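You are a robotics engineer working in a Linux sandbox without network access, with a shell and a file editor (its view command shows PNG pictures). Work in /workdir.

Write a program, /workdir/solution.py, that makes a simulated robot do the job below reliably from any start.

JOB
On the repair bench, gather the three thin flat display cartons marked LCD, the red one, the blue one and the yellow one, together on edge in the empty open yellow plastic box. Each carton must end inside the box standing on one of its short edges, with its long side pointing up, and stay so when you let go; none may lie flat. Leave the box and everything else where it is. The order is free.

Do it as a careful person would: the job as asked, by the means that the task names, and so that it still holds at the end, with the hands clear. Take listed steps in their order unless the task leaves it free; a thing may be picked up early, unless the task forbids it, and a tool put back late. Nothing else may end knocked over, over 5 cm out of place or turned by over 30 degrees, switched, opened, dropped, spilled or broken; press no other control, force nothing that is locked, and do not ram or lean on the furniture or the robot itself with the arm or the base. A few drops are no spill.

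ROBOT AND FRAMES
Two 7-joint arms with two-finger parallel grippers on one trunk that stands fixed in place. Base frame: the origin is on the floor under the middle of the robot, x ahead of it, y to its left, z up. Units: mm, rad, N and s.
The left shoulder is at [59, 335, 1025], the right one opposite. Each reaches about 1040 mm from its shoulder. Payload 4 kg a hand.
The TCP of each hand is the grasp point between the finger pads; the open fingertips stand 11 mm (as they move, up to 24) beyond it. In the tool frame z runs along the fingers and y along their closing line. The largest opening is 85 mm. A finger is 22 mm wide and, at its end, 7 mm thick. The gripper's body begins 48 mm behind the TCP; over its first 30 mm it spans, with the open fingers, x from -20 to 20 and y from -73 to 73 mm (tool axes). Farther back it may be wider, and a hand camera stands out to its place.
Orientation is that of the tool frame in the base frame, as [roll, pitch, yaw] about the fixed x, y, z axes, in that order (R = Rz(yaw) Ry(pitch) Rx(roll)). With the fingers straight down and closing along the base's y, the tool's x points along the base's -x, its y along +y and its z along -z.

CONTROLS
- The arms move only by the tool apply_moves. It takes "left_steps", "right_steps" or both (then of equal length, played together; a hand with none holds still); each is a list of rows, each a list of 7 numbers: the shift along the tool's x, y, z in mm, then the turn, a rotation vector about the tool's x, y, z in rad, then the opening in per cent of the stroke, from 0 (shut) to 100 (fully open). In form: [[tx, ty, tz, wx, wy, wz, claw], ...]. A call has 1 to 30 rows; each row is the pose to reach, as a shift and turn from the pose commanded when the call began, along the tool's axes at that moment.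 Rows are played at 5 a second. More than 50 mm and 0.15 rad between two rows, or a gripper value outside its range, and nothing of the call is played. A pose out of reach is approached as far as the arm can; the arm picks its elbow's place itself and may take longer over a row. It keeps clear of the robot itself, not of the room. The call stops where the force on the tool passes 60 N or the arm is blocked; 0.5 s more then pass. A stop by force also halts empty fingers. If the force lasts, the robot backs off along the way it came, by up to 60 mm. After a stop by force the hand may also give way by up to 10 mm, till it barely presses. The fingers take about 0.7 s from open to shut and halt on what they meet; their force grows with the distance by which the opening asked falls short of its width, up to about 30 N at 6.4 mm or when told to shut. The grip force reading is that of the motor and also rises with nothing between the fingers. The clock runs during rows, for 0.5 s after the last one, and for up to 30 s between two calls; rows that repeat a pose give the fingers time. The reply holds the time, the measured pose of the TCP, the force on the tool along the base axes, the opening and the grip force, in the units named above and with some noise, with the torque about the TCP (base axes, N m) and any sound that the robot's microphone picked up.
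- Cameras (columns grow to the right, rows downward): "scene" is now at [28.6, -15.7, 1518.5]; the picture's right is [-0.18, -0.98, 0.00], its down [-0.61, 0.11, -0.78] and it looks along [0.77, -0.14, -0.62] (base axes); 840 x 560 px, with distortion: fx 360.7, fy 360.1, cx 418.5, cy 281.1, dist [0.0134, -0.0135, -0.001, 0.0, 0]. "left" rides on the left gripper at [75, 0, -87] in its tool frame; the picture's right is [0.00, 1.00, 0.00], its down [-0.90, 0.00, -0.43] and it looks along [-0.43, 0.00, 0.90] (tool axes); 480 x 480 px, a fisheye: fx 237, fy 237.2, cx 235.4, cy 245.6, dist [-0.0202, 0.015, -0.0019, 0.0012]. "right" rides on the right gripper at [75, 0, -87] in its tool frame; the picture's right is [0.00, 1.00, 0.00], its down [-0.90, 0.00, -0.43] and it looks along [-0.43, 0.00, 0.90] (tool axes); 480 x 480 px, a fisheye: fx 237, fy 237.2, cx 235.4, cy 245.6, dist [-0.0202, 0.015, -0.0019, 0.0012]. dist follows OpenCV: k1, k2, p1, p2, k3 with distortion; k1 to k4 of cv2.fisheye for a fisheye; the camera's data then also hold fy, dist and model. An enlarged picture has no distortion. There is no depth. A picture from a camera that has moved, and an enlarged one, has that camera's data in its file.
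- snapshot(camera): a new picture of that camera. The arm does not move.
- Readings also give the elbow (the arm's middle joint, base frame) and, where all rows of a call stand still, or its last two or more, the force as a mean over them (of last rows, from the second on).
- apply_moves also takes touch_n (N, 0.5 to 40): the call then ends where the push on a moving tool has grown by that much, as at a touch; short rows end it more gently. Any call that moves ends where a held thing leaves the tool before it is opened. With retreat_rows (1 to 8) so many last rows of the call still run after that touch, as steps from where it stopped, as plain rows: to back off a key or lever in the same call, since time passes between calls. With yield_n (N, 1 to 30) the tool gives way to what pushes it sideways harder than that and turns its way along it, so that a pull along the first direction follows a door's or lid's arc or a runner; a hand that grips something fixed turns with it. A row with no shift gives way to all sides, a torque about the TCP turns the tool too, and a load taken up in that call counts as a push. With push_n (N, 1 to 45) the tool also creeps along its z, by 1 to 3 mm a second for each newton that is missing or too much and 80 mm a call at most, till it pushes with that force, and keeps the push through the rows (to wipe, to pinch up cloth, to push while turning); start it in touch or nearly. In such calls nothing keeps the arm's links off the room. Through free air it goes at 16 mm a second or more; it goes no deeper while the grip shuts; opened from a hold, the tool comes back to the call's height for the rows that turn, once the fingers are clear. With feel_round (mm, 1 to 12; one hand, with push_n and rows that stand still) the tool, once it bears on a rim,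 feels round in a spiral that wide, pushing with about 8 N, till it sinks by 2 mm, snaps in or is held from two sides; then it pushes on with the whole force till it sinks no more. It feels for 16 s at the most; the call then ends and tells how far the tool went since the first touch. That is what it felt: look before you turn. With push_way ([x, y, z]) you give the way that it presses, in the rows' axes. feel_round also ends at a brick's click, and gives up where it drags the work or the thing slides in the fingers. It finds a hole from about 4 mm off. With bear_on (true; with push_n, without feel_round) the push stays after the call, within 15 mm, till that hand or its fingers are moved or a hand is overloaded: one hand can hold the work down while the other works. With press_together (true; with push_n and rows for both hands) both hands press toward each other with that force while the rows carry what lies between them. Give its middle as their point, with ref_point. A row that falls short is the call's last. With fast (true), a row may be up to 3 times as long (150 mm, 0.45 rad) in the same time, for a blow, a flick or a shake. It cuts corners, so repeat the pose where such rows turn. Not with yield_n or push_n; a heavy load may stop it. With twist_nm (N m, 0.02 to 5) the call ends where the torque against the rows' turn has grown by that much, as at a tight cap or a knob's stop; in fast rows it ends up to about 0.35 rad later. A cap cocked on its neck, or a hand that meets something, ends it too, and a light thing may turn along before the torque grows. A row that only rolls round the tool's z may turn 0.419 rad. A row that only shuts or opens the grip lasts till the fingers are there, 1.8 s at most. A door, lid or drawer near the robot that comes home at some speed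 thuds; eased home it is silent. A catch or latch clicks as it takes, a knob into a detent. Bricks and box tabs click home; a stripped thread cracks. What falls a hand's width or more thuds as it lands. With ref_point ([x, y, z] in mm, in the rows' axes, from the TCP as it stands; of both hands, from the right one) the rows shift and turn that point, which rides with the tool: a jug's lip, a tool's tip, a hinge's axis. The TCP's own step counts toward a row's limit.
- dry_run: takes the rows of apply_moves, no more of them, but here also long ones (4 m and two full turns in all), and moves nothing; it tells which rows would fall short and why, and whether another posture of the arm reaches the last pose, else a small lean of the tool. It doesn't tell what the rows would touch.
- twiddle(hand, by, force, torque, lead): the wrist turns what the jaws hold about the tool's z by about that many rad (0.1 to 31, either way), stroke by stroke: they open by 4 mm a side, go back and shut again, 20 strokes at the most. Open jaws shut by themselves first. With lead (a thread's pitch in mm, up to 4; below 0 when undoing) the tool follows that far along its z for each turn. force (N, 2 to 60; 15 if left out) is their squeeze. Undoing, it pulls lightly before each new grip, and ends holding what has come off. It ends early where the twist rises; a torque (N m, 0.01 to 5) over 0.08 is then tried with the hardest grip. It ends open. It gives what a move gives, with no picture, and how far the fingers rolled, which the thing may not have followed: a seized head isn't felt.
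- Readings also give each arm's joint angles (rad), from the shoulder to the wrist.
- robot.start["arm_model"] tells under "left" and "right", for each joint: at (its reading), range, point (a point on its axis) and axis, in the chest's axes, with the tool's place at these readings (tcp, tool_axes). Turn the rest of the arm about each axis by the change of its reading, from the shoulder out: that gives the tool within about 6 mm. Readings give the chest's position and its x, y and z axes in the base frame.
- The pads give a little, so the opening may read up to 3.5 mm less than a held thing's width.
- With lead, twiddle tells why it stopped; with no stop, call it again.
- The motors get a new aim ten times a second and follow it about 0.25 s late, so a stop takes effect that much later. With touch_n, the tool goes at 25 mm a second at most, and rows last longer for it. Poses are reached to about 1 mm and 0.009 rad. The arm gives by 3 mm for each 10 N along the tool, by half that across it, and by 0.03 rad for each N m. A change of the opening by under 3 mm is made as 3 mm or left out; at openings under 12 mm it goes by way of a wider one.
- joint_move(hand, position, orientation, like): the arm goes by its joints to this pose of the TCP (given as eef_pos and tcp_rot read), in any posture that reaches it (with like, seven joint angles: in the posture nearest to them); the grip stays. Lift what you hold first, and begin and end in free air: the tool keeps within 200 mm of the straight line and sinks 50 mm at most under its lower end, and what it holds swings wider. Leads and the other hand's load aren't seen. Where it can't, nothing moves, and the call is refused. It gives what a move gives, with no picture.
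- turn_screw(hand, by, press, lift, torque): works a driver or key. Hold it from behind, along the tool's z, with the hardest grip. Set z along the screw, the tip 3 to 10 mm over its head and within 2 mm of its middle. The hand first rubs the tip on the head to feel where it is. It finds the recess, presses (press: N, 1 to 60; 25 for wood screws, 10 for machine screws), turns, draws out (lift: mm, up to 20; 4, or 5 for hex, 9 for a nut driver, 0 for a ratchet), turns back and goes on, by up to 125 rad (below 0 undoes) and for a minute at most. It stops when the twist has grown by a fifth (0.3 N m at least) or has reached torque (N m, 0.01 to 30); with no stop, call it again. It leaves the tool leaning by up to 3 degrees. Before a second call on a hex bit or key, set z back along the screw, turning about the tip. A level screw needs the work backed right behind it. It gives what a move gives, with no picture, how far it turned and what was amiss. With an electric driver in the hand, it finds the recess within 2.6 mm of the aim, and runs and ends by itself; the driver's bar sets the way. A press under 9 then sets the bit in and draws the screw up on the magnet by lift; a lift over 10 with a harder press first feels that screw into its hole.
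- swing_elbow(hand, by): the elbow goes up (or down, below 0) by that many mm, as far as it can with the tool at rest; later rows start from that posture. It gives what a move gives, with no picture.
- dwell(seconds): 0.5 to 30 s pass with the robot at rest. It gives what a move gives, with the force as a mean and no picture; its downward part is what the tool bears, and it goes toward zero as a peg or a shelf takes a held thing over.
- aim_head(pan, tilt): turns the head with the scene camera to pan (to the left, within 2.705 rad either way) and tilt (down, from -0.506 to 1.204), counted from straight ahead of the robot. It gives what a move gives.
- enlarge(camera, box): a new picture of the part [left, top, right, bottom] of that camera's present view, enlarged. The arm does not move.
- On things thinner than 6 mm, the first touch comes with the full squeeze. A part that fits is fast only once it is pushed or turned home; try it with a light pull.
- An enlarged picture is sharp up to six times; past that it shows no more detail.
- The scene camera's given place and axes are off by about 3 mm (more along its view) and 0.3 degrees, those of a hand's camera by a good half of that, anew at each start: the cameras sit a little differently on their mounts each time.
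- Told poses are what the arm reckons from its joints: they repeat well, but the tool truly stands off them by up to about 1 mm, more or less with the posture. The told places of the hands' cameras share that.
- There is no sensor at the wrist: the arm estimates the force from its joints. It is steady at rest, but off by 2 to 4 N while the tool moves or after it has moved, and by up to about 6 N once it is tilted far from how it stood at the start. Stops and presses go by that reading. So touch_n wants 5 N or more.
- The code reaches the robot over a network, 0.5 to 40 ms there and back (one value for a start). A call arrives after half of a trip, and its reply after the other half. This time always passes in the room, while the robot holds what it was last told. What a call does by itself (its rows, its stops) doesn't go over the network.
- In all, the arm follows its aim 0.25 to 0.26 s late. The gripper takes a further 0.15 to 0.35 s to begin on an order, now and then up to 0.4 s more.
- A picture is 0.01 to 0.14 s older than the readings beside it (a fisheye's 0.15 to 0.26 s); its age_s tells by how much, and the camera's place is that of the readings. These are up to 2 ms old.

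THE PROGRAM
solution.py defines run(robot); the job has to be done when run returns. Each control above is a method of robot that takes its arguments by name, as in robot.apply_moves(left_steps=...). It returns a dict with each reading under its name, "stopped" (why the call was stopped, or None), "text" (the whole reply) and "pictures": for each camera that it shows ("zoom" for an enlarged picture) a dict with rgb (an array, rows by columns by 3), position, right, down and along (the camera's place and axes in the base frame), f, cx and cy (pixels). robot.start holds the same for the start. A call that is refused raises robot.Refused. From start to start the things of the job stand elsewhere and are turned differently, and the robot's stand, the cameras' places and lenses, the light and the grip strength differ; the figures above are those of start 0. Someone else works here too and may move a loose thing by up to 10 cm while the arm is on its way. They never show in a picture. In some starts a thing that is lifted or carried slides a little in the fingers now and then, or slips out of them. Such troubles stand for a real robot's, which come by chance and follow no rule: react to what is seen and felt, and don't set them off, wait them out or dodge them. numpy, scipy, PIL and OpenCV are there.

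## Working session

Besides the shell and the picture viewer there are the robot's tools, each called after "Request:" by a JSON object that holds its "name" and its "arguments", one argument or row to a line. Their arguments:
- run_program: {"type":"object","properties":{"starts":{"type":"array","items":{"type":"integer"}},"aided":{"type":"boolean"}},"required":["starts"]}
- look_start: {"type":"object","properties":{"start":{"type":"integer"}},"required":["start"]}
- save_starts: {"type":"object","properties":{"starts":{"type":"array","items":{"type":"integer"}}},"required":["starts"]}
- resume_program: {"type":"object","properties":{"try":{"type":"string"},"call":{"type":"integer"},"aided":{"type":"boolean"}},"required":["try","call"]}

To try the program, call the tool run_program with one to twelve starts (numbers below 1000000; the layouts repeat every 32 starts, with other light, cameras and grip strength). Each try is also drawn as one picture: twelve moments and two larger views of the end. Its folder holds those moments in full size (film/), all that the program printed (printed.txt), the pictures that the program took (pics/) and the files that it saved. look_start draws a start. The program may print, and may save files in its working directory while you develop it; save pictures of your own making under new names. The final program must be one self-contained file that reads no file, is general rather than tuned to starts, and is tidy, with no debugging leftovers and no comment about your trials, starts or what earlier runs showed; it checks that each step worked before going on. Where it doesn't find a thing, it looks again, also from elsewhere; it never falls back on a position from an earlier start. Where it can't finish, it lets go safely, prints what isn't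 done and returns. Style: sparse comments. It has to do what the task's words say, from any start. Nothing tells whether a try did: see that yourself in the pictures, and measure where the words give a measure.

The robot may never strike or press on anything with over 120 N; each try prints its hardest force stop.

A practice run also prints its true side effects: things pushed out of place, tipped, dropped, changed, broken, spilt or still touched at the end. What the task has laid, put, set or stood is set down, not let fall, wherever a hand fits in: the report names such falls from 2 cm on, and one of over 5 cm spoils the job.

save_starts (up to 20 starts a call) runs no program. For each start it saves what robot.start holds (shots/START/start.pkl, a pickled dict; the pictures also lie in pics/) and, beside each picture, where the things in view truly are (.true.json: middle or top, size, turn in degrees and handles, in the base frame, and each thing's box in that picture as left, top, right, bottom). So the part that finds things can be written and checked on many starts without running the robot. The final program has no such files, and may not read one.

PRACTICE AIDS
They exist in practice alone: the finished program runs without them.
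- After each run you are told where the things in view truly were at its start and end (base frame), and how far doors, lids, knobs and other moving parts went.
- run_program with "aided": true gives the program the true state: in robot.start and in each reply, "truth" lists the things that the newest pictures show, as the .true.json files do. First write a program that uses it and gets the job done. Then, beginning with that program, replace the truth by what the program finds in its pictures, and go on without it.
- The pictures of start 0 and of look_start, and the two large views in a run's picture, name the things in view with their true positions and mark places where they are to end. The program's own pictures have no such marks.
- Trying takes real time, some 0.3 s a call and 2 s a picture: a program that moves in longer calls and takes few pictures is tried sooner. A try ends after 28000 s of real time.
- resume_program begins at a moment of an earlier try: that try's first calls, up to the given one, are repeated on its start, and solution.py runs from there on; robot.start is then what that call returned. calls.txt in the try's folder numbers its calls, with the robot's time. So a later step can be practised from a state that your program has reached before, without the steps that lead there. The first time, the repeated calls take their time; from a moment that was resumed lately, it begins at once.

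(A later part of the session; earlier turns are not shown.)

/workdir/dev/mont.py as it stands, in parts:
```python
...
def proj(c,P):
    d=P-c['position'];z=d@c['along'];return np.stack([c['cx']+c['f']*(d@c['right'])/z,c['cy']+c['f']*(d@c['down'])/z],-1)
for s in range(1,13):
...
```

View /tmp/a.png

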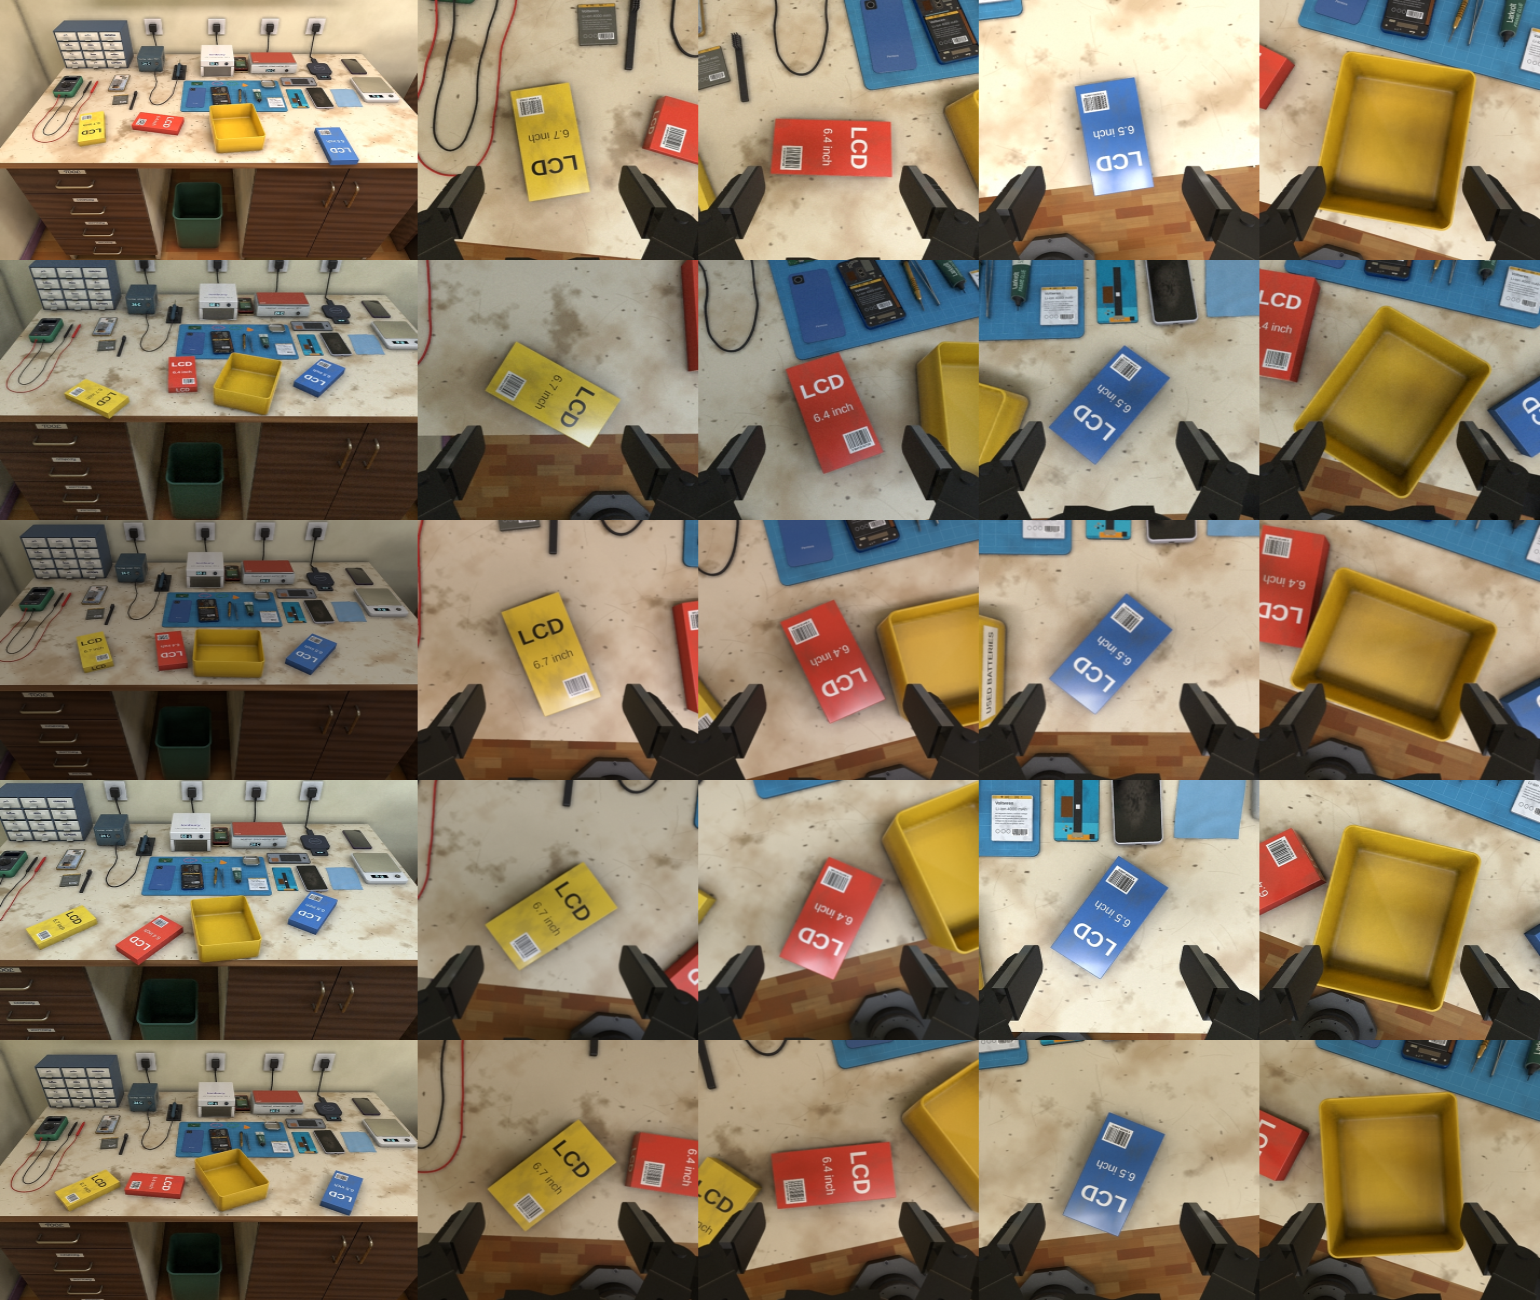

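```bash
cd /workdir/dev; cat > p1_geom.py <<'E'
"""Stand the three LCD cartons on their short edges in the yellow box.

A carton is wider than the gripper opens, so it is drawn over the bench's front edge with the
fingertips, pinched at the overhanging corner, turned upright and set down in the box.
"""
import itertools

import cv2
import numpy as np
from scipy.ndimage import map_coordinates
from scipy.spatial.transform import Rotation

UP = np.array([0.0, 0.0, 1.0])
BENCH_Z = 800.0
CARTON = np.array([43.0, 85.0, 12.0])  # half width, length, thickness
BOX = np.array([80.0, 100.0, 35.0])
BOX_WALL, BOX_FLOOR = 3.0, 4.0
FREE_STRIP = 285.0  # depth of the bench in front of the tools and the mat
COLOURS = ("red", "yellow", "blue")

SIDE = {"left": 1, "right": -1}
UPPER_ARM, FOREARM, HAND = 420.7, 314.4, 309.5
STROKE = 85.0
LENS = np.array([75.0, 0.0, -87.0])
LENS_AXES = np.array([[0.0, 1.0, 0.0], [-0.903, 0.0, -0.43], [-0.43, 0.0, 0.903]])
Q_LOW = np.array([-3.054, -2.199, -3.054, 0.035, -3.054, -2.042, -3.054])
Q_HIGH = np.array([3.054, 2.199, 3.054, 2.53, 3.054, 2.042, 3.054])


class Trouble(Exception):
    """A step did not work out; the caller looks again and starts over."""


# ---------------------------------------------------------------- geometry

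def norm(v):
    return np.linalg.norm(v, axis=-1)


def rot(v):
    return Rotation.from_rotvec(v).as_matrix()


def rotvec(R):
    return Rotation.from_matrix(R).as_rotvec()


def rot_z(a):
    c, s = np.cos(a), np.sin(a)
    return np.array([[c, -s, 0], [s, c, 0], [0, 0, 1.0]])


def rot_y(a):
    c, s = np.cos(a), np.sin(a)
    return np.array([[c, 0, s], [0, 1.0, 0], [-s, 0, c]])


def heading(a):
    return np.array([np.cos(a), np.sin(a), 0.0])


def tool_frame(ahead, up, tilt):
    """Fingers leaning from -up toward ahead by tilt, with the camera on the upper side."""
    z = np.sin(tilt) * ahead - np.cos(tilt) * up
    x = np.cos(tilt) * ahead + np.sin(tilt) * up
    return np.column_stack([x, np.cross(z, x), z])


class Pose:
    def __init__(self, p, R):
        self.p, self.R = np.array(p, float), np.array(R, float)

    def __matmul__(self, other):
        return Pose(self.p + self.R @ other.p, self.R @ other.R)

    def inv(self):
        return Pose(-self.R.T @ self.p, self.R.T)

    def apply(self, points):
        return points @ self.R.T + self.p

    def shifted(self, d):
        return Pose(self.p + d, self.R)

    def toward(self, other, t):
        return Pose(self.p + t * (other.p - self.p), self.R @ rot(t * rotvec(self.R.T @ other.R)))

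    def steps_to(self, other, shift, turn):
        n = max(norm(other.p - self.p) / shift, norm(rotvec(self.R.T @ other.R)) / turn)
        n = max(1, int(np.ceil(n)))
        return [self.toward(other, (i + 1) / n) for i in range(n)]


SIGNS = np.array(list(itertools.product((-1.0, 1.0), repeat=3)))


def edge_samples(n, inset=0.0):
    """Points along the twelve edges of the unit cube, and the axis each edge runs along."""
    points, axes = [], []
    for axis in range(3):
        for a, b in itertools.product((-1.0, 1.0), repeat=2):
            for t in np.linspace(-1 + inset, 1 - inset, n[axis]):
                points.append(np.insert([a, b], axis, t))
                axes.append(axis)
    return np.array(points), np.array(axes)


def distance(points, solids):
    """Signed distance of each point from the nearest of the (pose, half size) cuboids."""
    best = np.full(points.shape[:-1], 1e4)
    for pose, half in solids:
        d = np.abs((points - pose.p) @ pose.R) - half
        best = np.minimum(best, norm(np.maximum(d, 0)) + np.minimum(d.max(-1), 0))
    return best


def box_walls(box):
    walls = []
    for axis, sign in itertools.product((0, 1), (-1, 1)):
        half = BOX.copy()
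        half[axis] = BOX_WALL / 2
        walls.append((box.shifted(sign * (BOX[axis] - BOX_WALL / 2) * box.R[:, axis]), half))
    return walls


# ---------------------------------------------------------------- the robot's shape

def fingertip(opening):
    """How far the fingertips stand beyond the TCP."""
    return np.sqrt(57.5 ** 2 - (37 - (STROKE - opening) / 2) ** 2) - 33


def hand_spheres(opening):
    """Spheres (x, y, z, radius) that cover gripper, camera and wrist, in the tool frame."""
    tip, pad = fingertip(opening), opening / 2
    joint = np.array([pad + 26, tip - 51])
    knuckle = np.array([60 + 2 * opening / STROKE, -68 - 20 * (opening / STROKE) ** 2])
    finger = [(x, pad + 3.5, tip - z, 4) for x in (-7.5, 7.5) for z in (3.5, 12, 21)]
    finger += [(x, pad + y, tip - z, r) for x in (-6, 6) for y, z, r in ((7, 31, 8), (14, 42, 11))]
    finger += [(x, *(joint + t * (knuckle - joint)), 9) for x in (-9, 9) for t in (0, 0.33, 0.66, 1)]
    finger += [(x, (pad + 21) / 2, -55, 11) for x in (-10, 10)]
    spheres = [(x, s * y, z, r) for x, y, z, r in finger for s in (-1, 1)]
    spheres += [(0, y, -82, 24) for y in (-20, 0, 20)] + [(0, 0, -115, 42)]
    spheres += [(0, 0, -z, 48) for z in (150, 190, 230, 270, 310)]
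    spheres += [(80, 0, -102, 24), (55, 0, -125, 20)] + [(62, y, -160, 24) for y in (-30, 0, 30)]
    return np.array(spheres, float)


def shoulder(hand):
    return np.array([60.0, 330.0 * SIDE[hand], 1025.0])


def posture(hand, tool, swivel):
    """Joint angles for a tool pose, with the elbow swung outward by swivel; None if too far."""
    side = SIDE[hand]
    d = tool.p - HAND * tool.R[:, 2] - shoulder(hand)
    span = norm(d)
    if not 200 < span < UPPER_ARM + FOREARM - 2:
        return None
    e = d / span
    above = UP - e * e[2]
    above /= norm(above)
    outward = side * np.array([above[1] * e[2] - above[2] * e[1], above[2] * e[0] - above[0] * e[2],
                               above[0] * e[1] - above[1] * e[0]])
    along = (UPPER_ARM ** 2 - FOREARM ** 2 + span ** 2) / (2 * span)
    elbow = along * e + np.sqrt(UPPER_ARM ** 2 - along ** 2) * (
        np.cos(swivel) * above + np.sin(swivel) * outward)
    q1, q2 = np.arctan2(elbow[1], elbow[0]), np.arccos(elbow[2] / UPPER_ARM)
    M = rot_z(q1) @ rot_y(q2)
    f = M.T @ (d - elbow) / FOREARM
    q3, q4 = np.arctan2(f[1], f[0]), np.arccos(f[2])
    N = (M @ rot_z(q3) @ rot_y(q4)).T @ tool.R * [-1, -1, 1]
    q5, q6 = np.arctan2(N[1, 2], N[0, 2]), np.arccos(np.clip(N[2, 2], -1, 1))
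    q7 = np.arctan2(N[2, 1], -N[2, 0])
    if abs(q5) > np.pi / 2:
        q5, q6, q7 = q5 - np.pi * np.sign(q5), -q6, q7 - np.pi * np.sign(q7)
    return np.array([-q1 * side, q2, q3 * side, q4, q5 * side, q6, q7 * side])


def tool_at(hand, q):
    side = SIDE[hand]
    upper = rot_z(-q[0] * side) @ rot_y(q[1])
    fore = upper @ rot_z(q[2] * side) @ rot_y(q[3])
    R = fore @ rot_z(q[4] * side) @ rot_y(q[5]) @ rot_z(q[6] * side + np.pi)
    return Pose(shoulder(hand) + UPPER_ARM * upper[:, 2] + FOREARM * fore[:, 2] + HAND * R[:, 2], R)


def best_posture(hand, tools):
    """The joints' room to their limits over these poses, and the posture at the first."""
    best = (-9.0, -9.0, None)
    for swivel in (0.2, -0.2, 0.6, -0.6, 0.95):
        qs = [posture(hand, tool, swivel) for tool in tools]
        if any(q is None for q in qs):
            break
        room = min(np.minimum(q - Q_LOW, Q_HIGH - q).min() for q in qs)
        merit = min(room, 0.5) - 0.1 * abs(swivel - 0.2)
        if merit > best[0]:
            best = (merit, room, qs[0])
        if room > 0.5:
            break
    return best[1:]


def wrist_span(hand, tool):
    return norm(tool.p - HAND * tool.R[:, 2] - shoulder(hand))
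E
cat > p2_vis.py <<'E'


# ---------------------------------------------------------------- vision

COARSE = edge_samples((4, 7, 1), 0.15)
FINE = edge_samples((14, 24, 4), 0.1)


class View:
    """An undistorted picture with its camera, and the robot's parts that may block it."""

    def __init__(self, name, picture, shift, blockers):
        self.name, self.blockers = name, blockers
        self.eye = np.array(picture["position"], float) + shift
        self.axes = np.array([picture["right"], picture["down"], picture["along"]], float)
        self.f, self.centre = picture["f"], np.array([picture["cx"], picture["cy"]], float)
        self.rgb = cv2.GaussianBlur(picture["rgb"].astype(np.float32), (0, 0), 0.9)
        self.size = np.array(self.rgb.shape[1::-1])
        self.rgb *= self.white_balance()
        self.masks = {}

    def project(self, points):
        d = (points - self.eye) @ self.axes.T
        return self.centre + self.f * d[..., :2] / np.maximum(d[..., 2:], 1.0)

    def inside(self, uv, border=2):
        return ((uv >= border) & (uv <= self.size - 1 - border)).all(-1)

    def sample(self, image, uv):
        return map_coordinates(image, [uv[..., 1], uv[..., 0]], order=1, mode="nearest")

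    def white_balance(self):
        """Gains that turn the bench top grey."""
        x, y = np.meshgrid(np.arange(650, 1050, 8.0), np.arange(-650, 650, 8.0))
        uv = self.project(np.stack([x.ravel(), y.ravel(), np.full(x.size, BENCH_Z)], -1))
        u, v = uv[self.inside(uv)].astype(int).T
        px = self.rgb[v, u]
        px = px[(px[:, 2] > 0.5 * px[:, 0]) & (px[:, 2] < 1.08 * px[:, 0]) & (px[:, 1] > 0.72 * px[:, 0])
                & (px[:, 0] > 70)]
        gains = np.array([1.0, 1.09, 1.3])
        if len(px) > 40:
            px = px[px[:, 2] >= np.median(px[:, 2])]
            gains = np.median(px[:, :1] / px, axis=0)
        return gains.astype(np.float32)

    def mask(self, colour):
        """Per pixel, from 0 to 1, how much it has this colour."""
        if colour not in self.masks:
            r, g, b = np.moveaxis(self.rgb, -1, 0)
            top = self.rgb.max(-1) + 12
            if colour == "red":
                m = (r - g - 1.2 * np.maximum(g - b, 0)) / top / 0.72
            elif colour == "yellow":
                m = (np.minimum(r, g) - b - 1.2 * np.maximum(r - g - 0.15 * top, 0)) / top / 0.6
            else:
                m = (b - g - np.maximum(g - r - 0.33 * top, 0)) / top / 0.36
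            self.masks[colour] = np.clip(2 * m - 0.5, 0, 1).astype(np.float32)
        return self.masks[colour]

    def hidden(self, points, solids):
        ray = points - self.eye
        reach = norm(ray)
        ray = ray / reach[:, None]
        to = self.blockers[:, :3] - self.eye
        t = ray @ to.T
        near = (to ** 2).sum(1) - t ** 2 < (self.blockers[:, 3] + 2) ** 2
        hit = (near & (t > 0) & (t < reach[:, None] + 4)).any(1)
        for pose, half in solids:
            o, d = (self.eye - pose.p) @ pose.R, ray @ pose.R + 1e-9
            a, b = (-half - 1.5 - o) / d, (half + 1.5 - o) / d
            enter, leave = np.minimum(a, b).max(1), np.maximum(a, b).min(1)
            hit |= (enter < leave) & (enter > 0) & (enter < reach - 8)
        return hit

    def outline(self, p, R, half, samples):
        """For N cuboids: edge points, their pixels, outward normals and outline weights."""
        unit, axis = samples
        points = p[:, None] + (unit * half) @ R.transpose(0, 2, 1)
        eye = ((self.eye - p)[:, None] @ R)
        facing = (eye * unit > half) & (np.arange(3) != axis[:, None])
        uv = self.project(points)
        tangent = self.project(points + R.transpose(0, 2, 1)[:, axis]) - uv
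        length = norm(tangent) + 1e-9
        normal = tangent[..., ::-1] * [1, -1] / length[..., None]
        normal *= np.sign((normal * (uv - self.project(p)[:, None])).sum(-1))[..., None]
        weight = (facing.sum(-1) == 1) * length * half[axis] / np.bincount(axis)[axis]
        if half is BOX:
            weight = weight * (axis != 2)  # its upright edges are rounded
        return points, uv, normal, weight


def match(view, colour, half, p, R):
    """How well the outlines of N cuboids part this colour from its surroundings, up to 1."""
    _, uv, normal, weight = view.outline(p, R, half, COARSE)
    mask = view.mask(colour)

    def at(px):
        u, v = np.moveaxis(np.clip(px, 0, view.size - 1).astype(int), -1, 0)
        return mask[v, u]

    band = normal * (6 * view.f / norm(p - view.eye))[:, None, None]
    middle = view.project(p)[:, None]
    score = 0.7 * at(uv - band) + 0.3 * at((uv + middle) / 2) - at(uv + band)
    return (score * weight * view.inside(uv)).sum(1) / (weight.sum(1) + 1e-9)


def outline_edges(view, colour, half, pose, solids, reach):
    """Visible outline points, their normals, and how many pixels out the colour really ends."""
    points, uv, normal, weight = (a[0] for a in view.outline(pose.p[None], pose.R[None], half, FINE))
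    keep = (weight > 0) & view.inside(uv, 5) & ((points - view.eye) @ view.axes[2] > 20)
    keep[keep] = ~view.hidden(points[keep], solids)
    points, uv, normal = points[keep], uv[keep], normal[keep]
    if len(points) == 0:
        return points, normal, np.zeros(0), np.zeros(0, bool), np.zeros(0)
    scale = view.f / ((points - view.eye) @ view.axes[2])
    span = int(min(reach * np.median(scale), 70)) + 3
    steps = np.arange(-span - 6, span + 7)
    line = uv[:, None] + normal[:, None] * steps[:, None]
    profile = np.cumsum(view.sample(view.mask(colour), line), axis=1)
    drop = (2 * profile[:, 4:-4] - profile[:, :-8] - profile[:, 8:])[:, 2:-2] / 4
    where = steps[6:-6] + 0.5
    rows = np.arange(len(points))
    best = (drop * (1 - 0.35 * np.abs(where) / span) + 1e-3 * np.sign(where)).argmax(1)
    found = (drop[rows, best] > 0.3) & view.inside(line[rows, best + 6], 3)
    fine = where[best][:, None] + np.arange(-3, 3.1, 0.5)
    line = uv[:, None] + normal[:, None] * fine[..., None]
    rgb = np.stack([view.sample(view.rgb[..., i], line) for i in range(3)], -1)
    slope = norm(rgb[:, 2:] - rgb[:, :-2])
    slope = np.maximum(slope - 0.7 * slope.max(1, keepdims=True), 0) + 1e-6
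    return points, normal, (slope * fine[:, 1:-1]).sum(1) / slope.sum(1), found, scale


class Sighting:
    """A fitted pose, the share of the visible outline that agrees, and how loose the fit is."""

    def __init__(self, pose, share, count, spread):
        self.pose, self.share, self.count, self.spread = pose, share, count, spread

    def good(self, share=0.6, spread=4.0):
        return self.share >= share and self.count >= 20 and self.spread <= spread


def fit(views, colour, half, pose, free, solids=(), reaches=(22, 14, 8, 5, 3, 3)):
    """Fit a cuboid's outline. free holds its possible motions as rows (shift, turn about its middle)."""
    n, lever = len(free), 80.0
    prior = np.r_[np.full(n, 1 / 60.0), np.full(2 * len(views), 1.0)]
    state = np.zeros(len(prior))
    for reach in reaches:
        rows, misses, seen = [np.zeros((0, len(prior)))], [np.zeros(0)], 0
        for i, view in enumerate(views):
            points, normal, offset, found, scale = outline_edges(view, colour, half, pose, solids, reach)
            seen += len(points)
            if not found.any():
                continue
            points, normal, offset, scale = points[found], normal[found], offset[found], scale[found]
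            J = np.zeros((len(points), len(prior)))
            for k, motion in enumerate(free):
                moved = points + motion[:3] + np.cross(motion[3:], points - pose.p) / lever
                J[:, k] = ((view.project(moved) - view.project(points)) * normal).sum(1) / scale
            # each camera may sit a little off its told place
            slack = (1.5 if view.name in SIDE else 3.0) + 0.003 * norm(pose.p - view.eye)
            J[:, n + 2 * i:n + 2 * i + 2] = normal * slack
            rows.append(J)
            misses.append(offset / scale - J[:, n:] @ state[n:])
        J, miss = np.vstack(rows), np.concatenate(misses)
        step = np.zeros(len(prior))
        for width in (reach / 2, reach / 3, reach / 4, reach / 4):
            w = 0.5 / (1 + ((miss - J @ step) / width) ** 2) ** 2
            H = J.T @ (J * w[:, None]) + np.diag(prior ** 2)
            step = np.linalg.solve(H, J.T @ (w * miss) - prior ** 2 * state)
        state += step
        motion = step[:n] @ free
        pose = Pose(pose.p + motion[:3], rot(motion[3:] / lever) @ pose.R)
    count = int((np.abs(miss - J @ step) < 2.0).sum())
    spread = np.sqrt(np.linalg.eigvalsh(np.linalg.inv(H)[:n, :n]).max())
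    return Sighting(pose, count / max(seen, 1), count, spread)


def in_plane(normal):
    """The motions of a thing that keeps to a plane."""
    a = np.cross(normal, UP if abs(normal[2]) < 0.7 else [1.0, 0, 0])
    a /= norm(a)
    return np.array([[*a, 0, 0, 0], [*np.cross(normal, a), 0, 0, 0], [0, 0, 0, *normal]])


ON_BENCH = in_plane(UP)
FLAT = np.eye(3)
ON_LONG_EDGE = rot_y(np.pi / 2)
UPRIGHT = rot([np.pi / 2, 0, 0])


def search(view, colour, half, rests, area, floor=BENCH_Z, keep=4):
    """The likeliest poses of a cuboid that rests on a level floor within area (x0, x1, y0, y1)."""
    x, y = np.meshgrid(np.arange(area[0], area[1], 7.0), np.arange(area[2], area[3], 7.0))
    blob = cv2.blur(view.mask(colour), (15, 15))
    found = []
    for rest in rests:
        p = np.stack([x.ravel(), y.ravel(), np.full(x.size, floor + np.abs(rest[2]) @ half)], -1)
        uv = view.project(p)
        p = p[view.inside(uv) & (view.sample(blob, uv) > 0.2)]
        if len(p) == 0:
            continue
        for yaw in np.arange(0, np.pi, np.pi / 20):
            R = rot_z(yaw) @ rest
            score = match(view, colour, half, p, np.broadcast_to(R, (len(p), 3, 3)))
            found += [(score[i], Pose(p[i], R)) for i in np.argsort(-score)[:2]]
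    poses = []
    for score, pose in sorted(found, key=lambda s: -s[0]):
        if score > 0.2 and len(poses) < keep and not any(apart(pose, o, half) < 25 for o in poses):
            poses.append(pose)
    return poses


def apart(a, b, half):
    """The farthest that a corner of one cuboid is from the corners of the other."""
    return norm(a.apply(SIGNS * half)[:, None] - b.apply(SIGNS * half)).min(1).max()


def find_edge(view, guess, reach, solids=()):
    """The bench's front edge as a pose on it whose x points into the bench; None if unclear."""
    along, across = np.arange(-640, 641, 8.0), np.arange(-reach - 5, reach + 5.1, 1.0)
    line = guess.p + along[:, None] * guess.R[:, 1]
    uv = view.project(line[:, None] + across[:, None] * guess.R[:, 0])
    keep = view.inside(uv).all(1) & ~view.hidden(line, solids)
    if keep.sum() < 10:
        return None
    along = along[keep]
    pale = np.log(view.sample(view.rgb.min(-1), uv[keep]) + 15)
    rise = np.clip(sum(pale[:, 5 + k:pale.shape[1] - 5 + k] * np.sign(k) for k in range(-5, 6)) / 5, 0, 1.2)
    across, rows, mid = across[5:-5], np.arange(len(along)), along.mean()

    def along_line(offset, slope):
        return np.clip(np.rint(offset + slope * (along - mid) + reach), 0, len(across) - 1).astype(int)

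    slopes = np.linspace(-1, 1, 41) * min(0.12, reach / 600)
    _, offset, slope = max((rise[rows, along_line(o, s)].mean(), o, s) for o in across[::2] for s in slopes)
    window = np.clip(along_line(offset, slope)[:, None] + np.arange(-4, 5), 0, len(across) - 1)
    sharp = np.gradient(pale, axis=1)[:, 5:-5][rows[:, None], window]
    sharp = np.maximum(sharp - 0.6 * sharp.max(1, keepdims=True), 0) + 1e-9
    x = (sharp * across[window]).sum(1) / sharp.sum(1)
    ok = rise[rows[:, None], window].max(1) > 0.3
    for limit in (4, 2, 1.5):
        use = ok & (np.abs(x - offset - slope * (along - mid)) < limit)
        if use.sum() < max(8, 0.35 * len(along)):
            return None
        d = along[use] - mid
        A = np.column_stack([np.ones(len(d)), d])
        offset, slope = np.linalg.solve(A.T @ A + np.diag([0, 2e4]), A.T @ x[use])
    p = guess.p + offset * guess.R[:, 0] + mid * guess.R[:, 1]
    R = rot_z(-np.arctan(slope)) @ guess.R
    return Pose(p - R[:, 1] * p[1] / R[1, 1], R)
E
cat > t_vis.py <<'E'
import pickle,time,sys
exec(open('p1_geom.py').read()+open('p2_vis.py').read())
np.set_printoptions(precision=1,suppress=True,linewidth=170)
def tp(t):
    c=t.get('centre',None)
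    if c is None:c=np.array(t['top'])+[0,0,31]
    return Pose(c,rot_z(np.radians(t['yaw'])))
def err(s,t):
    a=(np.degrees(np.arctan2(s.pose.R[1,0],s.pose.R[0,0]))-t['yaw']+90)%180-90
    return '%5.1f %5.1f %4.1f (%.2f %.1f)'%(*(s.pose.p-tp(t).p)[:2],a,s.share,s.spread)
NB=np.array([[0,0,0,1.]])
M=[]
for s in range(1,13):
    D=pickle.load(open(f'../runs/005_start{s}/data.pkl','rb'))
    T=[t for t in D[0][2] if t['name'] in('display carton','dead cell box')];T.sort(key=lambda t:-t.get('centre',t.get('top'))[1])
    t0=time.time()
    v=View('scene',D[0][1],0,NB)
    e=find_edge(v,Pose([720,0,800],np.eye(3)),160)
    o1=o2='';es=''
    M.append(np.dstack([v.mask(c) for c in ('blue','yellow','red')])[100:400])
    for t,k,col,half in zip(T,(1,2,4,3),('yellow','red','yellow','blue'),(CARTON,CARTON,BOX,CARTON)):
        c=search(v,col,half,[FLAT] if half is BOX else [FLAT,ON_LONG_EDGE,UPRIGHT],(e.p[0],e.p[0]+330,-650,650))
        ss=[fit([v],col,half,p,ON_BENCH) for p in c];b=max(ss,key=lambda s:s.share)
        o1+=err(b,t)+'%.2f |'%max([x.share for x in ss if apart(x.pose,b.pose,half)>10]+[0])
        pic=D[k][1];A=np.array([pic['right'],pic['down'],pic['along']]);R=A.T@LENS_AXES;tool=Pose(pic['position']-R@LENS,R)
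        sp=hand_spheres(85);sp=sp[sp[:,0]<40];sp[:,:3]=tool.apply(sp[:,:3])
        w=View(D[k][0],pic,0,sp)
        o2+=err(fit([w],col,half,b.pose,ON_BENCH),t)+'     |'
        e2=find_edge(w,e,20)
        es+=' None' if e2 is None else ' %.1f'%(e2.p[0]+e2.R[0,1]*b.pose.p[1])
    print(s,o1,'%.1fs'%(time.time()-t0));print('  ',o2,'edge %.1f %.2f'%(e.p[0],np.degrees(e.R[1,0])),es)
cv2.imwrite('/tmp/a.png',np.vstack([np.hstack(M[i:i+2]) for i in (0,2,4,8)])*255)
E
python3 t_vis.py
```

```text
1   6.2  -0.9 -0.6 (0.94 6.5)0.43 |  7.4  -1.1 -0.3 (0.90 6.2)0.39 | 13.9  -2.1 -0.3 (0.75 6.0)0.45 |  6.9  -4.9 -0.8 (0.98 6.3)0.40 | 2.6s
     3.6  -2.1 -0.3 (0.87 2.4)     | -2.1  -0.9  0.4 (0.72 2.4)     |  3.2   1.0 -0.0 (0.86 2.3)     |  2.5  -0.6 -0.7 (0.93 2.4)     | edge 646.4 -0.41  None 649.7 650.3 650.2
2   0.5   5.9  0.1 (0.86 6.5)0.46 |  7.7   5.7  0.1 (0.94 6.2)0.42 | 13.6   3.3 -0.1 (1.00 6.3)0.45 | 11.5  -0.7  0.3 (1.00 6.5)0.32 | 2.6s
     2.4   0.3 -0.0 (1.00 2.4)     | -0.6   2.1  0.3 (0.74 2.4)     |  2.7  -3.5 -0.6 (1.00 2.3)     | -1.3  -1.9  0.1 (1.00 2.4)     | edge 707.5 -0.30  702.8 700.3 700.8 697.7
3  -0.9  -2.2  0.4 (0.75 6.8)0.63 |  5.4  -1.7  0.1 (0.96 6.4)0.39 | 14.8  -3.4  0.1 (0.82 6.2)0.62 |  3.6  -5.5  0.1 (0.98 6.4)0.38 | 2.5s
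     0.5   1.6  0.6 (0.89 2.4)     |  0.3   0.9  0.1 (0.82 2.4)     |  1.8  -0.5  0.1 (1.00 2.3)     |  1.0  -1.2  0.1 (0.91 2.4)     | edge 696.4 0.04  None None 701.2 700.8
4   4.4  -3.5  0.4 (0.92 6.6)0.55 |  5.1  -3.3  0.0 (0.64 6.4)0.17 |  8.7  -3.3 -0.2 (0.78 6.3)0.53 |  5.4  -5.9  0.0 (0.87 6.4)0.40 | 2.5s
     2.7   2.2  0.5 (0.78 2.4)     |  2.6  -1.4 -0.4 (1.00 2.4)     |  3.6   7.2  0.4 (1.00 2.3)     |  7.4   3.4  0.2 (1.00 2.4)     | edge 689.3 0.08  705.5 None 703.3 708.2
5   3.5   1.1 -0.5 (0.99 6.4)0.63 |  0.2  -1.0 -0.1 (0.94 6.4)0.37 |  9.8  -2.5 -0.6 (0.91 6.3)0.43 |  6.2  -4.2 -0.4 (0.98 6.7)0.00 | 2.4s
     2.3  -0.3 -0.1 (0.80 2.4)     |  0.9  -0.7  0.4 (1.00 2.4)     |  0.2   0.9  2.3 (0.37 2.5)     |  6.8   0.4  0.1 (1.00 2.4)     | edge 748.9 -0.30  752.5 None 753.2 None
6   5.9  -1.7  0.5 (0.88 6.4)0.40 |  6.4  -2.6  0.1 (0.89 6.3)0.32 | 18.6  -3.3 -0.3 (0.78 6.2)0.50 |  3.9  -5.1  0.3 (1.00 6.4)0.39 | 2.5s
     1.8   0.2  0.1 (0.83 2.4)     |  1.7  -2.4 -0.1 (0.74 2.4)     |  0.5   0.1 -0.4 (1.00 2.3)     | -0.8  -0.5 -0.1 (1.00 2.4)     | edge 697.2 0.38  701.6 700.9 699.6 698.6
7  -0.5   4.9  0.1 (0.93 6.3)0.25 |  2.0   4.7  0.5 (0.93 6.4)0.43 | 14.6   3.8 -0.3 (0.83 6.2)0.33 | 14.3  -0.6  0.2 (0.94 6.8)0.43 | 2.5s
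     0.3   3.3 -0.1 (1.00 2.4)     |  1.1   1.7  0.3 (0.87 2.4)     | -1.0   1.7 -0.4 (0.79 2.4)     |  2.5   0.7  0.6 (1.00 2.4)     | edge 699.4 0.06  699.6 None 699.7 None
8  16.1   0.6 -0.1 (0.93 6.6)0.44 | 11.8  -0.1 -0.5 (0.70 6.4)0.35 |  2.4  -2.7 -0.3 (0.50 8.7)0.43 | 14.2  -2.0 -0.3 (0.88 6.8)0.42 | 2.8s
     0.0   1.1  0.4 (0.76 2.4)     | -1.3   1.5  0.0 (0.71 2.4)     | -4.0   2.3  0.1 (0.57 2.3)     |  1.6   1.2  0.1 (1.00 2.4)     | edge 697.6 -0.19  703.5 701.7 697.4 None
9   2.4   1.0  0.5 (0.95 6.5)0.43 |  0.5  -0.3 -0.0 (0.98 6.2)0.46 | 12.7  -1.2 -0.5 (0.95 6.1)0.45 |  3.0  -3.1  0.3 (1.00 6.4)0.00 | 2.7s
     2.0  -1.2  0.3 (0.74 2.4)     |  3.0   0.9  0.1 (0.83 2.4)     |  2.6   0.9  0.2 (0.99 2.3)     |  4.1   0.8  0.4 (1.00 2.4)     | edge 701.2 0.10  704.2 703.6 702.6 704.6
10  10.3  -2.3  0.1 (0.90 6.5)0.64 | 10.7  -3.2 -0.4 (0.90 6.3)0.54 |  3.1  -0.3 -0.9 (0.55 60.0)0.42 |  6.7  -5.1 -0.3 (0.86 6.6)0.07 | 2.6s
     3.0   2.7  0.2 (0.75 2.4)     |  1.2   0.9 -0.2 (0.91 2.4)     | -0.2  -1.3  1.5 (0.53 2.4)     |  2.2  -0.0  0.1 (1.00 2.4)     | edge 701.0 -0.43  700.2 None 700.8 702.3
11  91.7 -445.7 -31.9 (0.56 6.3)0.25 | 11.8   2.4  0.3 (0.95 6.0)0.38 |  6.3   3.2  0.1 (0.54 6.6)0.41 | 12.0   0.3  0.1 (0.90 6.5)0.48 | 2.4s
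    91.7 -445.7 -31.9 (0.00 60.0)     | -1.5   2.9  0.4 (0.82 2.4)     | -0.9   0.7  0.0 (1.00 2.3)     |  0.3   0.0  0.1 (0.97 2.4)     | edge 650.4 -0.04  650.8 649.8 649.3 None
12   0.9   4.3 -0.2 (0.83 6.4)0.43 |  2.4   3.6 -0.2 (0.94 6.1)0.12 | 16.2   2.6 -0.3 (0.86 6.1)0.00 |  5.2   1.0 -0.1 (1.00 6.4)0.29 | 2.6s
     1.2   0.8 -0.3 (0.82 2.4)     |  1.4  -3.9 -0.5 (0.86 2.4)     |  1.3   0.1  0.2 (0.81 2.3)     |  4.5  -0.7  0.2 (1.00 2.4)     | edge 648.6 -0.09  653.6 652.9 652.6 654.2[ WARN:0@30.998] global loadsave.cpp:1063 imwrite_ Unsupported depth image for selected encoder is fallbacked to CV_8U.
```

```bash
cd /workdir/dev; cat > t_draw.py <<'E'
import pickle,time,sys
exec(open('p1_geom.py').read()+open('p2_vis.py').read())
def tp(t):
    c=t.get('centre',None)
    if c is None:c=np.array(t['top'])+[0,0,31]
    return Pose(c,rot_z(np.radians(t['yaw'])))
NB=np.array([[0,0,0,1.]]);M=[]
for s in (8,11,10):
    D=pickle.load(open(f'../runs/005_start{s}/data.pkl','rb'))
    T=[t for t in D[0][2] if t['name'] in('display carton','dead cell box')];T.sort(key=lambda t:-t.get('centre',t.get('top'))[1])
    v=View('scene',D[0][1],0,NB);K=3
    im=cv2.resize(D[0][1]['rgb'],None,fx=K,fy=K,interpolation=cv2.INTER_CUBIC)
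    for t,col,half in zip(T,('yellow','red','yellow','blue'),(CARTON,CARTON,BOX,CARTON)):
        pts,n,off,f,sc=outline_edges(v,col,half,tp(t),(),14);uv=v.project(pts)
        for a,b,ok in zip(uv,uv+n*off[:,None],f):
            cv2.circle(im,tuple(((a+.5)*K).astype(int)),1,(0,255,0),-1)
            if ok:cv2.circle(im,tuple(((b+.5)*K).astype(int)),1,(255,0,255),-1)
    m=cv2.resize((np.dstack([v.mask(c) for c in ('red','yellow','blue')])*255).astype(np.uint8),None,fx=K,fy=K)
    y=int(v.project(tp(T[2]).p)[1]*K);M+=[im[y-170:y+150,300:2100],m[y-170:y+150,300:2100][::2]]
cv2.imwrite('/tmp/a.png',np.vstack(M)[...,::-1])
E
python3 t_draw.py
```

```text
(no output)
```

View /tmp/a.png

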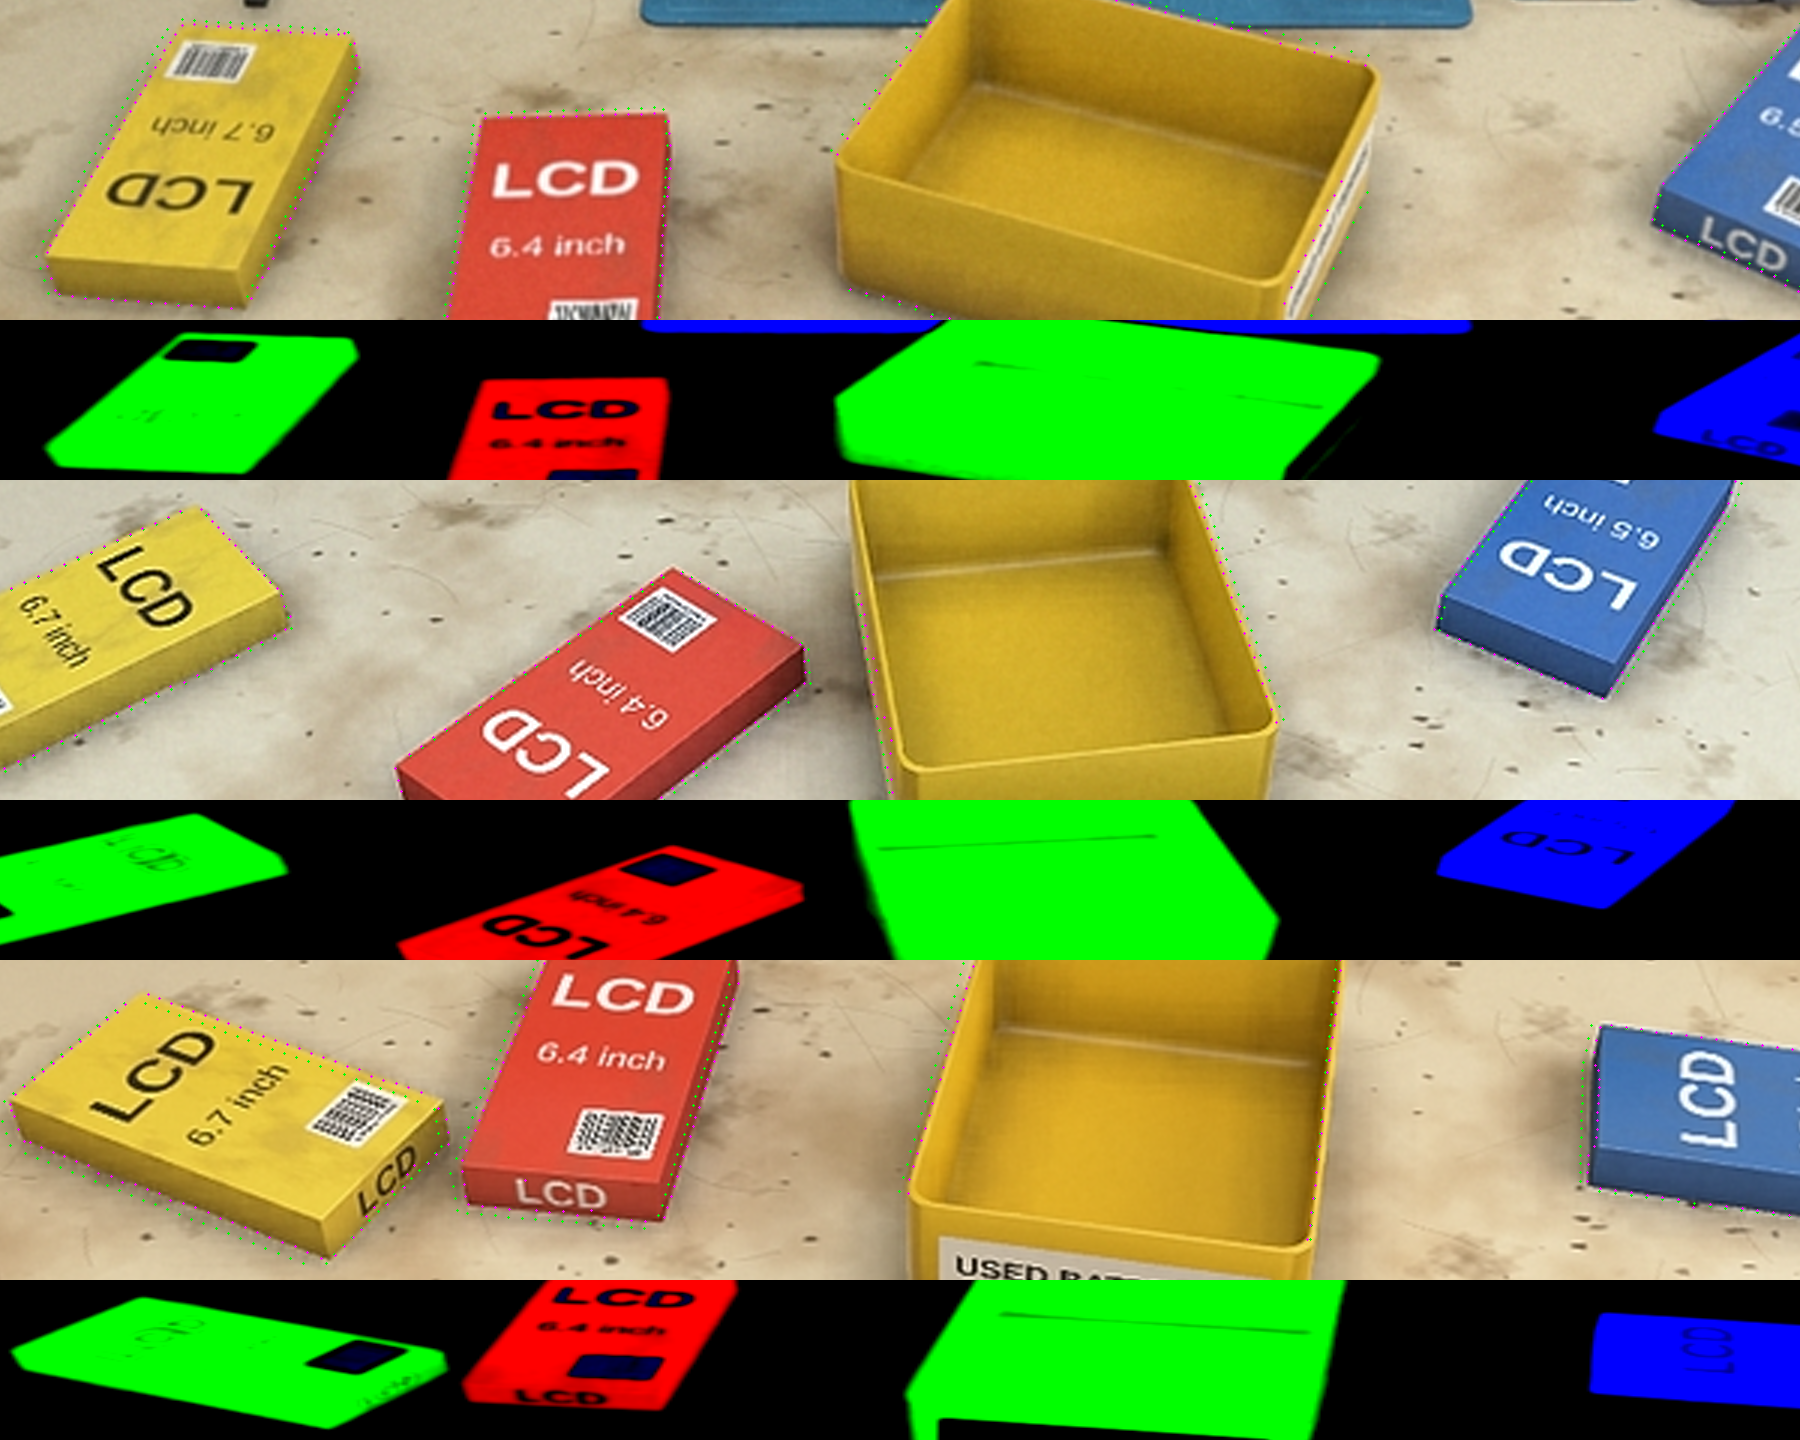

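```bash
cd /workdir/dev; python3 - <<'E'
s=open('p2_vis.py').read()
s=s.replace("m = (b - g - np.maximum(g - r - 0.33 * top, 0)) / top / 0.36","m = (b - g - 2.5 * np.maximum(g - r - 0.78 * (b - g), 0)) / top / 0.4")
s=s.replace("""        if half is BOX:
            weight = weight * (axis != 2)  # its upright edges are rounded
""","""        if half is BOX:  # its upright edges are rounded, and a label covers one end
            weight = weight * ((axis == 1) | (axis == 0) & (unit[:, 2] > 0))
""")
s=s.replace("np.full(2 * len(views), 1.0)]","np.ones(3 * len(views))]")
s=s.replace("""            # each camera may sit a little off its told place
            slack = (1.5 if view.name in SIDE else 3.0) + 0.003 * norm(pose.p - view.eye)
            J[:, n + 2 * i:n + 2 * i + 2] = normal * slack
""","""            # each camera may sit a little off its told place, and blur may widen an outline
            slack = 1.0 + 0.003 * norm(pose.p - view.eye) if len(views) > 1 else 0.3
            J[:, n + 3 * i:n + 3 * i + 3] = np.column_stack([normal * slack, 0.7 / scale])
""")
s=s.replace("w = 0.5 / (1 +","w = 0.2 / (1 +")
s=s.replace("def search(view, colour, half, rests, area, floor=BENCH_Z, keep=4):","def search(view, colour, half, rests, area, solids=(), floor=BENCH_Z, keep=4):")
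s=s.replace("p = p[view.inside(uv) & (view.sample(blob, uv) > 0.2)]","p = p[view.inside(uv) & (view.sample(blob, uv) > 0.2) & (distance(p, solids) > 8)]")
open('p2_vis.py','w').write(s)
s=open('t_vis.py').read()
s=s.replace("(e.p[0],e.p[0]+330,-650,650))","(e.p[0],e.p[0]+330,-650,650),[] if half is BOX else [(tp(T[2]),BOX)])")
open('t_vis.py','w').write(s)
E
python3 t_vis.py 2>/dev/null
```

```text
1   0.5  -2.4 -0.6 (0.98 0.8)0.61 | -0.4  -2.3 -0.3 (0.98 0.8)0.39 | -0.7  -2.2 -0.2 (1.00 1.3)0.39 | -3.8  -2.8 -0.8 (1.00 0.7)0.18 | 2.0s
     3.7  -2.2 -0.3 (0.87 0.6)     | -1.6  -0.6  0.2 (0.71 0.8)     |  2.8   1.0  0.1 (0.89 0.7)     |  2.1  -0.3 -0.5 (1.00 0.6)     | edge 646.4 -0.41  None 649.7 650.3 650.2
2  14.3   9.0  0.3 (0.95 0.9)0.32 | 12.4   6.2  0.1 (0.94 0.9)0.45 | 14.6   3.0 -0.1 (0.98 1.6)0.47 |  9.0   0.0  0.3 (1.00 0.7)0.00 | 2.2s
     2.5   0.3 -0.0 (1.00 0.5)     | -0.3   2.1  0.2 (0.74 0.8)     |  2.1  -3.7 -0.7 (1.00 0.6)     | -1.3  -1.9  0.1 (1.00 0.6)     | edge 707.5 -0.30  702.8 700.3 700.8 697.7
3  -2.3  -2.6  0.4 (0.75 0.9)0.58 | -1.8  -2.5  0.1 (1.00 0.8)0.39 |  0.0  -2.3  0.0 (0.84 1.5)0.53 | -1.2  -3.9  0.1 (1.00 0.7)0.18 | 2.1s
     0.4   1.6  0.6 (0.89 0.6)     | -0.9  -0.1  0.1 (1.00 0.9)     |  2.1  -0.4  0.1 (1.00 0.6)     |  1.0  -1.2  0.1 (0.88 0.6)     | edge 696.4 0.04  None None 701.2 700.8
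4 -11.2  -7.4  0.2 (0.92 0.9)0.52 |-10.7  -5.3 -0.2 (0.90 0.9)0.46 | -8.7  -3.4 -0.2 (0.84 1.5)0.45 | -9.2  -2.5  0.1 (0.94 0.7)0.51 | 2.1s
     3.4   2.2  0.3 (0.89 0.7)     |  1.9  -1.2 -0.5 (1.00 0.6)     |  3.3   7.1  0.4 (1.00 0.7)     |  7.6   3.4  0.2 (0.99 0.6)     | edge 689.3 0.08  705.5 None 703.3 708.2
5   3.0   1.0 -0.5 (0.99 0.8)0.58 |  3.0  -0.8 -0.1 (0.96 0.9)0.35 |  2.2  -1.9 -0.4 (0.87 1.4)0.53 |  0.3  -2.8 -0.4 (1.00 0.8)0.00 | 2.4s
     2.2  -0.3 -0.1 (0.80 0.6)     |  1.3  -0.8  0.4 (1.00 0.6)     | -1.0   1.6  1.9 (0.32 1.6)     |  5.3   0.4  0.1 (1.00 0.5)     | edge 748.9 -0.30  752.5 None 753.2 None
6  -3.7  -4.2  0.4 (0.90 0.8)0.52 | -2.0  -3.4  0.1 (0.93 0.8)0.32 |  0.3  -2.2  0.2 (0.98 1.3)0.53 |  1.8  -4.6  0.3 (1.00 0.8)0.39 | 2.3s
     1.7   0.1  0.1 (0.83 0.6)     |  1.7  -2.4 -0.1 (0.74 0.8)     |  0.4   0.1 -0.4 (1.00 0.7)     | -0.8  -0.5 -0.1 (1.00 0.5)     | edge 697.2 0.38  701.6 700.9 699.6 698.6
7   1.6   5.4  0.1 (0.95 0.8)0.44 |  2.2   4.7  0.5 (0.93 1.0)0.43 |  4.1   4.3 -0.5 (0.82 1.4)0.45 |  2.7   2.7  0.4 (0.88 0.8)0.44 | 1.9s
     0.2   3.4 -0.1 (1.00 0.5)     |  0.9   1.7  0.4 (0.87 0.7)     | -0.6   0.8 -0.4 (1.00 0.8)     |  2.0   0.7  0.6 (1.00 0.5)     | edge 699.4 0.06  699.6 None 699.7 None
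8  -2.1  -3.5 -0.3 (1.00 0.9)0.44 | -1.9  -1.7 -0.6 (0.94 1.1)0.36 | -2.6  -0.6  0.2 (0.79 1.1)0.52 | -4.3   3.2 -0.3 (1.00 1.0)0.32 | 2.0s
     0.5   1.4  0.2 (0.80 0.7)     | -0.6   2.3  0.0 (0.72 0.8)     | -3.1   2.5  0.1 (0.86 0.8)     |  0.9   1.4  0.1 (1.00 0.6)     | edge 697.6 -0.19  703.5 701.7 697.4 None
9   3.5   1.2  0.5 (0.98 0.9)0.45 |  4.2   0.0 -0.1 (1.00 0.8)0.46 |  4.4  -0.7 -0.2 (0.99 0.8)0.53 |  4.9  -3.6  0.4 (1.00 0.8)0.00 | 2.0s
     2.4  -1.2  0.4 (0.74 0.7)     |  2.8   1.0  0.1 (0.83 0.7)     |  2.6   0.9  0.2 (0.99 0.7)     |  4.3   0.7  0.4 (1.00 0.6)     | edge 701.2 0.10  704.2 703.6 702.6 704.6
10   4.9  -3.5  0.0 (0.94 0.7)0.65 |  3.9  -4.0 -0.4 (0.98 0.9)0.44 |  3.6  -2.9 -0.9 (0.98 1.5)0.39 | -0.2  -3.3 -0.4 (0.89 0.8)0.44 | 1.9s
     2.4   2.5  0.1 (0.80 0.7)     |  1.3   0.9 -0.1 (0.91 0.7)     | -2.1  -3.4 -0.4 (0.51 0.9)     |  2.2  -0.0  0.1 (1.00 0.5)     | edge 701.0 -0.43  700.2 None 700.8 702.3
11   1.4   0.8 -0.1 (0.86 0.8)0.58 |  1.7   1.2  0.3 (1.00 0.7)0.37 |  0.9   2.3  0.3 (0.79 1.7)0.48 |  1.0   2.6  0.1 (0.95 0.9)0.44 | 1.8s
     0.7  -0.4 -0.1 (0.93 0.6)     | -1.0   2.7  0.3 (0.86 0.7)     | -0.9   0.7  0.0 (1.00 0.6)     |  0.1   0.1  0.1 (0.93 0.6)     | edge 650.4 -0.04  651.2 649.8 649.3 None
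12   0.9   4.3 -0.3 (0.83 0.8)0.48 |  0.8   3.6 -0.2 (0.95 0.8)0.63 |  2.6   3.1 -0.4 (0.90 1.4)0.52 | -0.3   2.7 -0.1 (1.00 0.9)0.26 | 2.0s
     2.0  -0.1 -0.4 (1.00 0.9)     |  1.5  -3.0 -0.4 (1.00 0.8)     |  1.6   1.0  0.2 (0.97 0.7)     |  4.6  -0.7  0.2 (1.00 0.6)     | edge 648.6 -0.09  653.6 652.9 652.6 654.2
```

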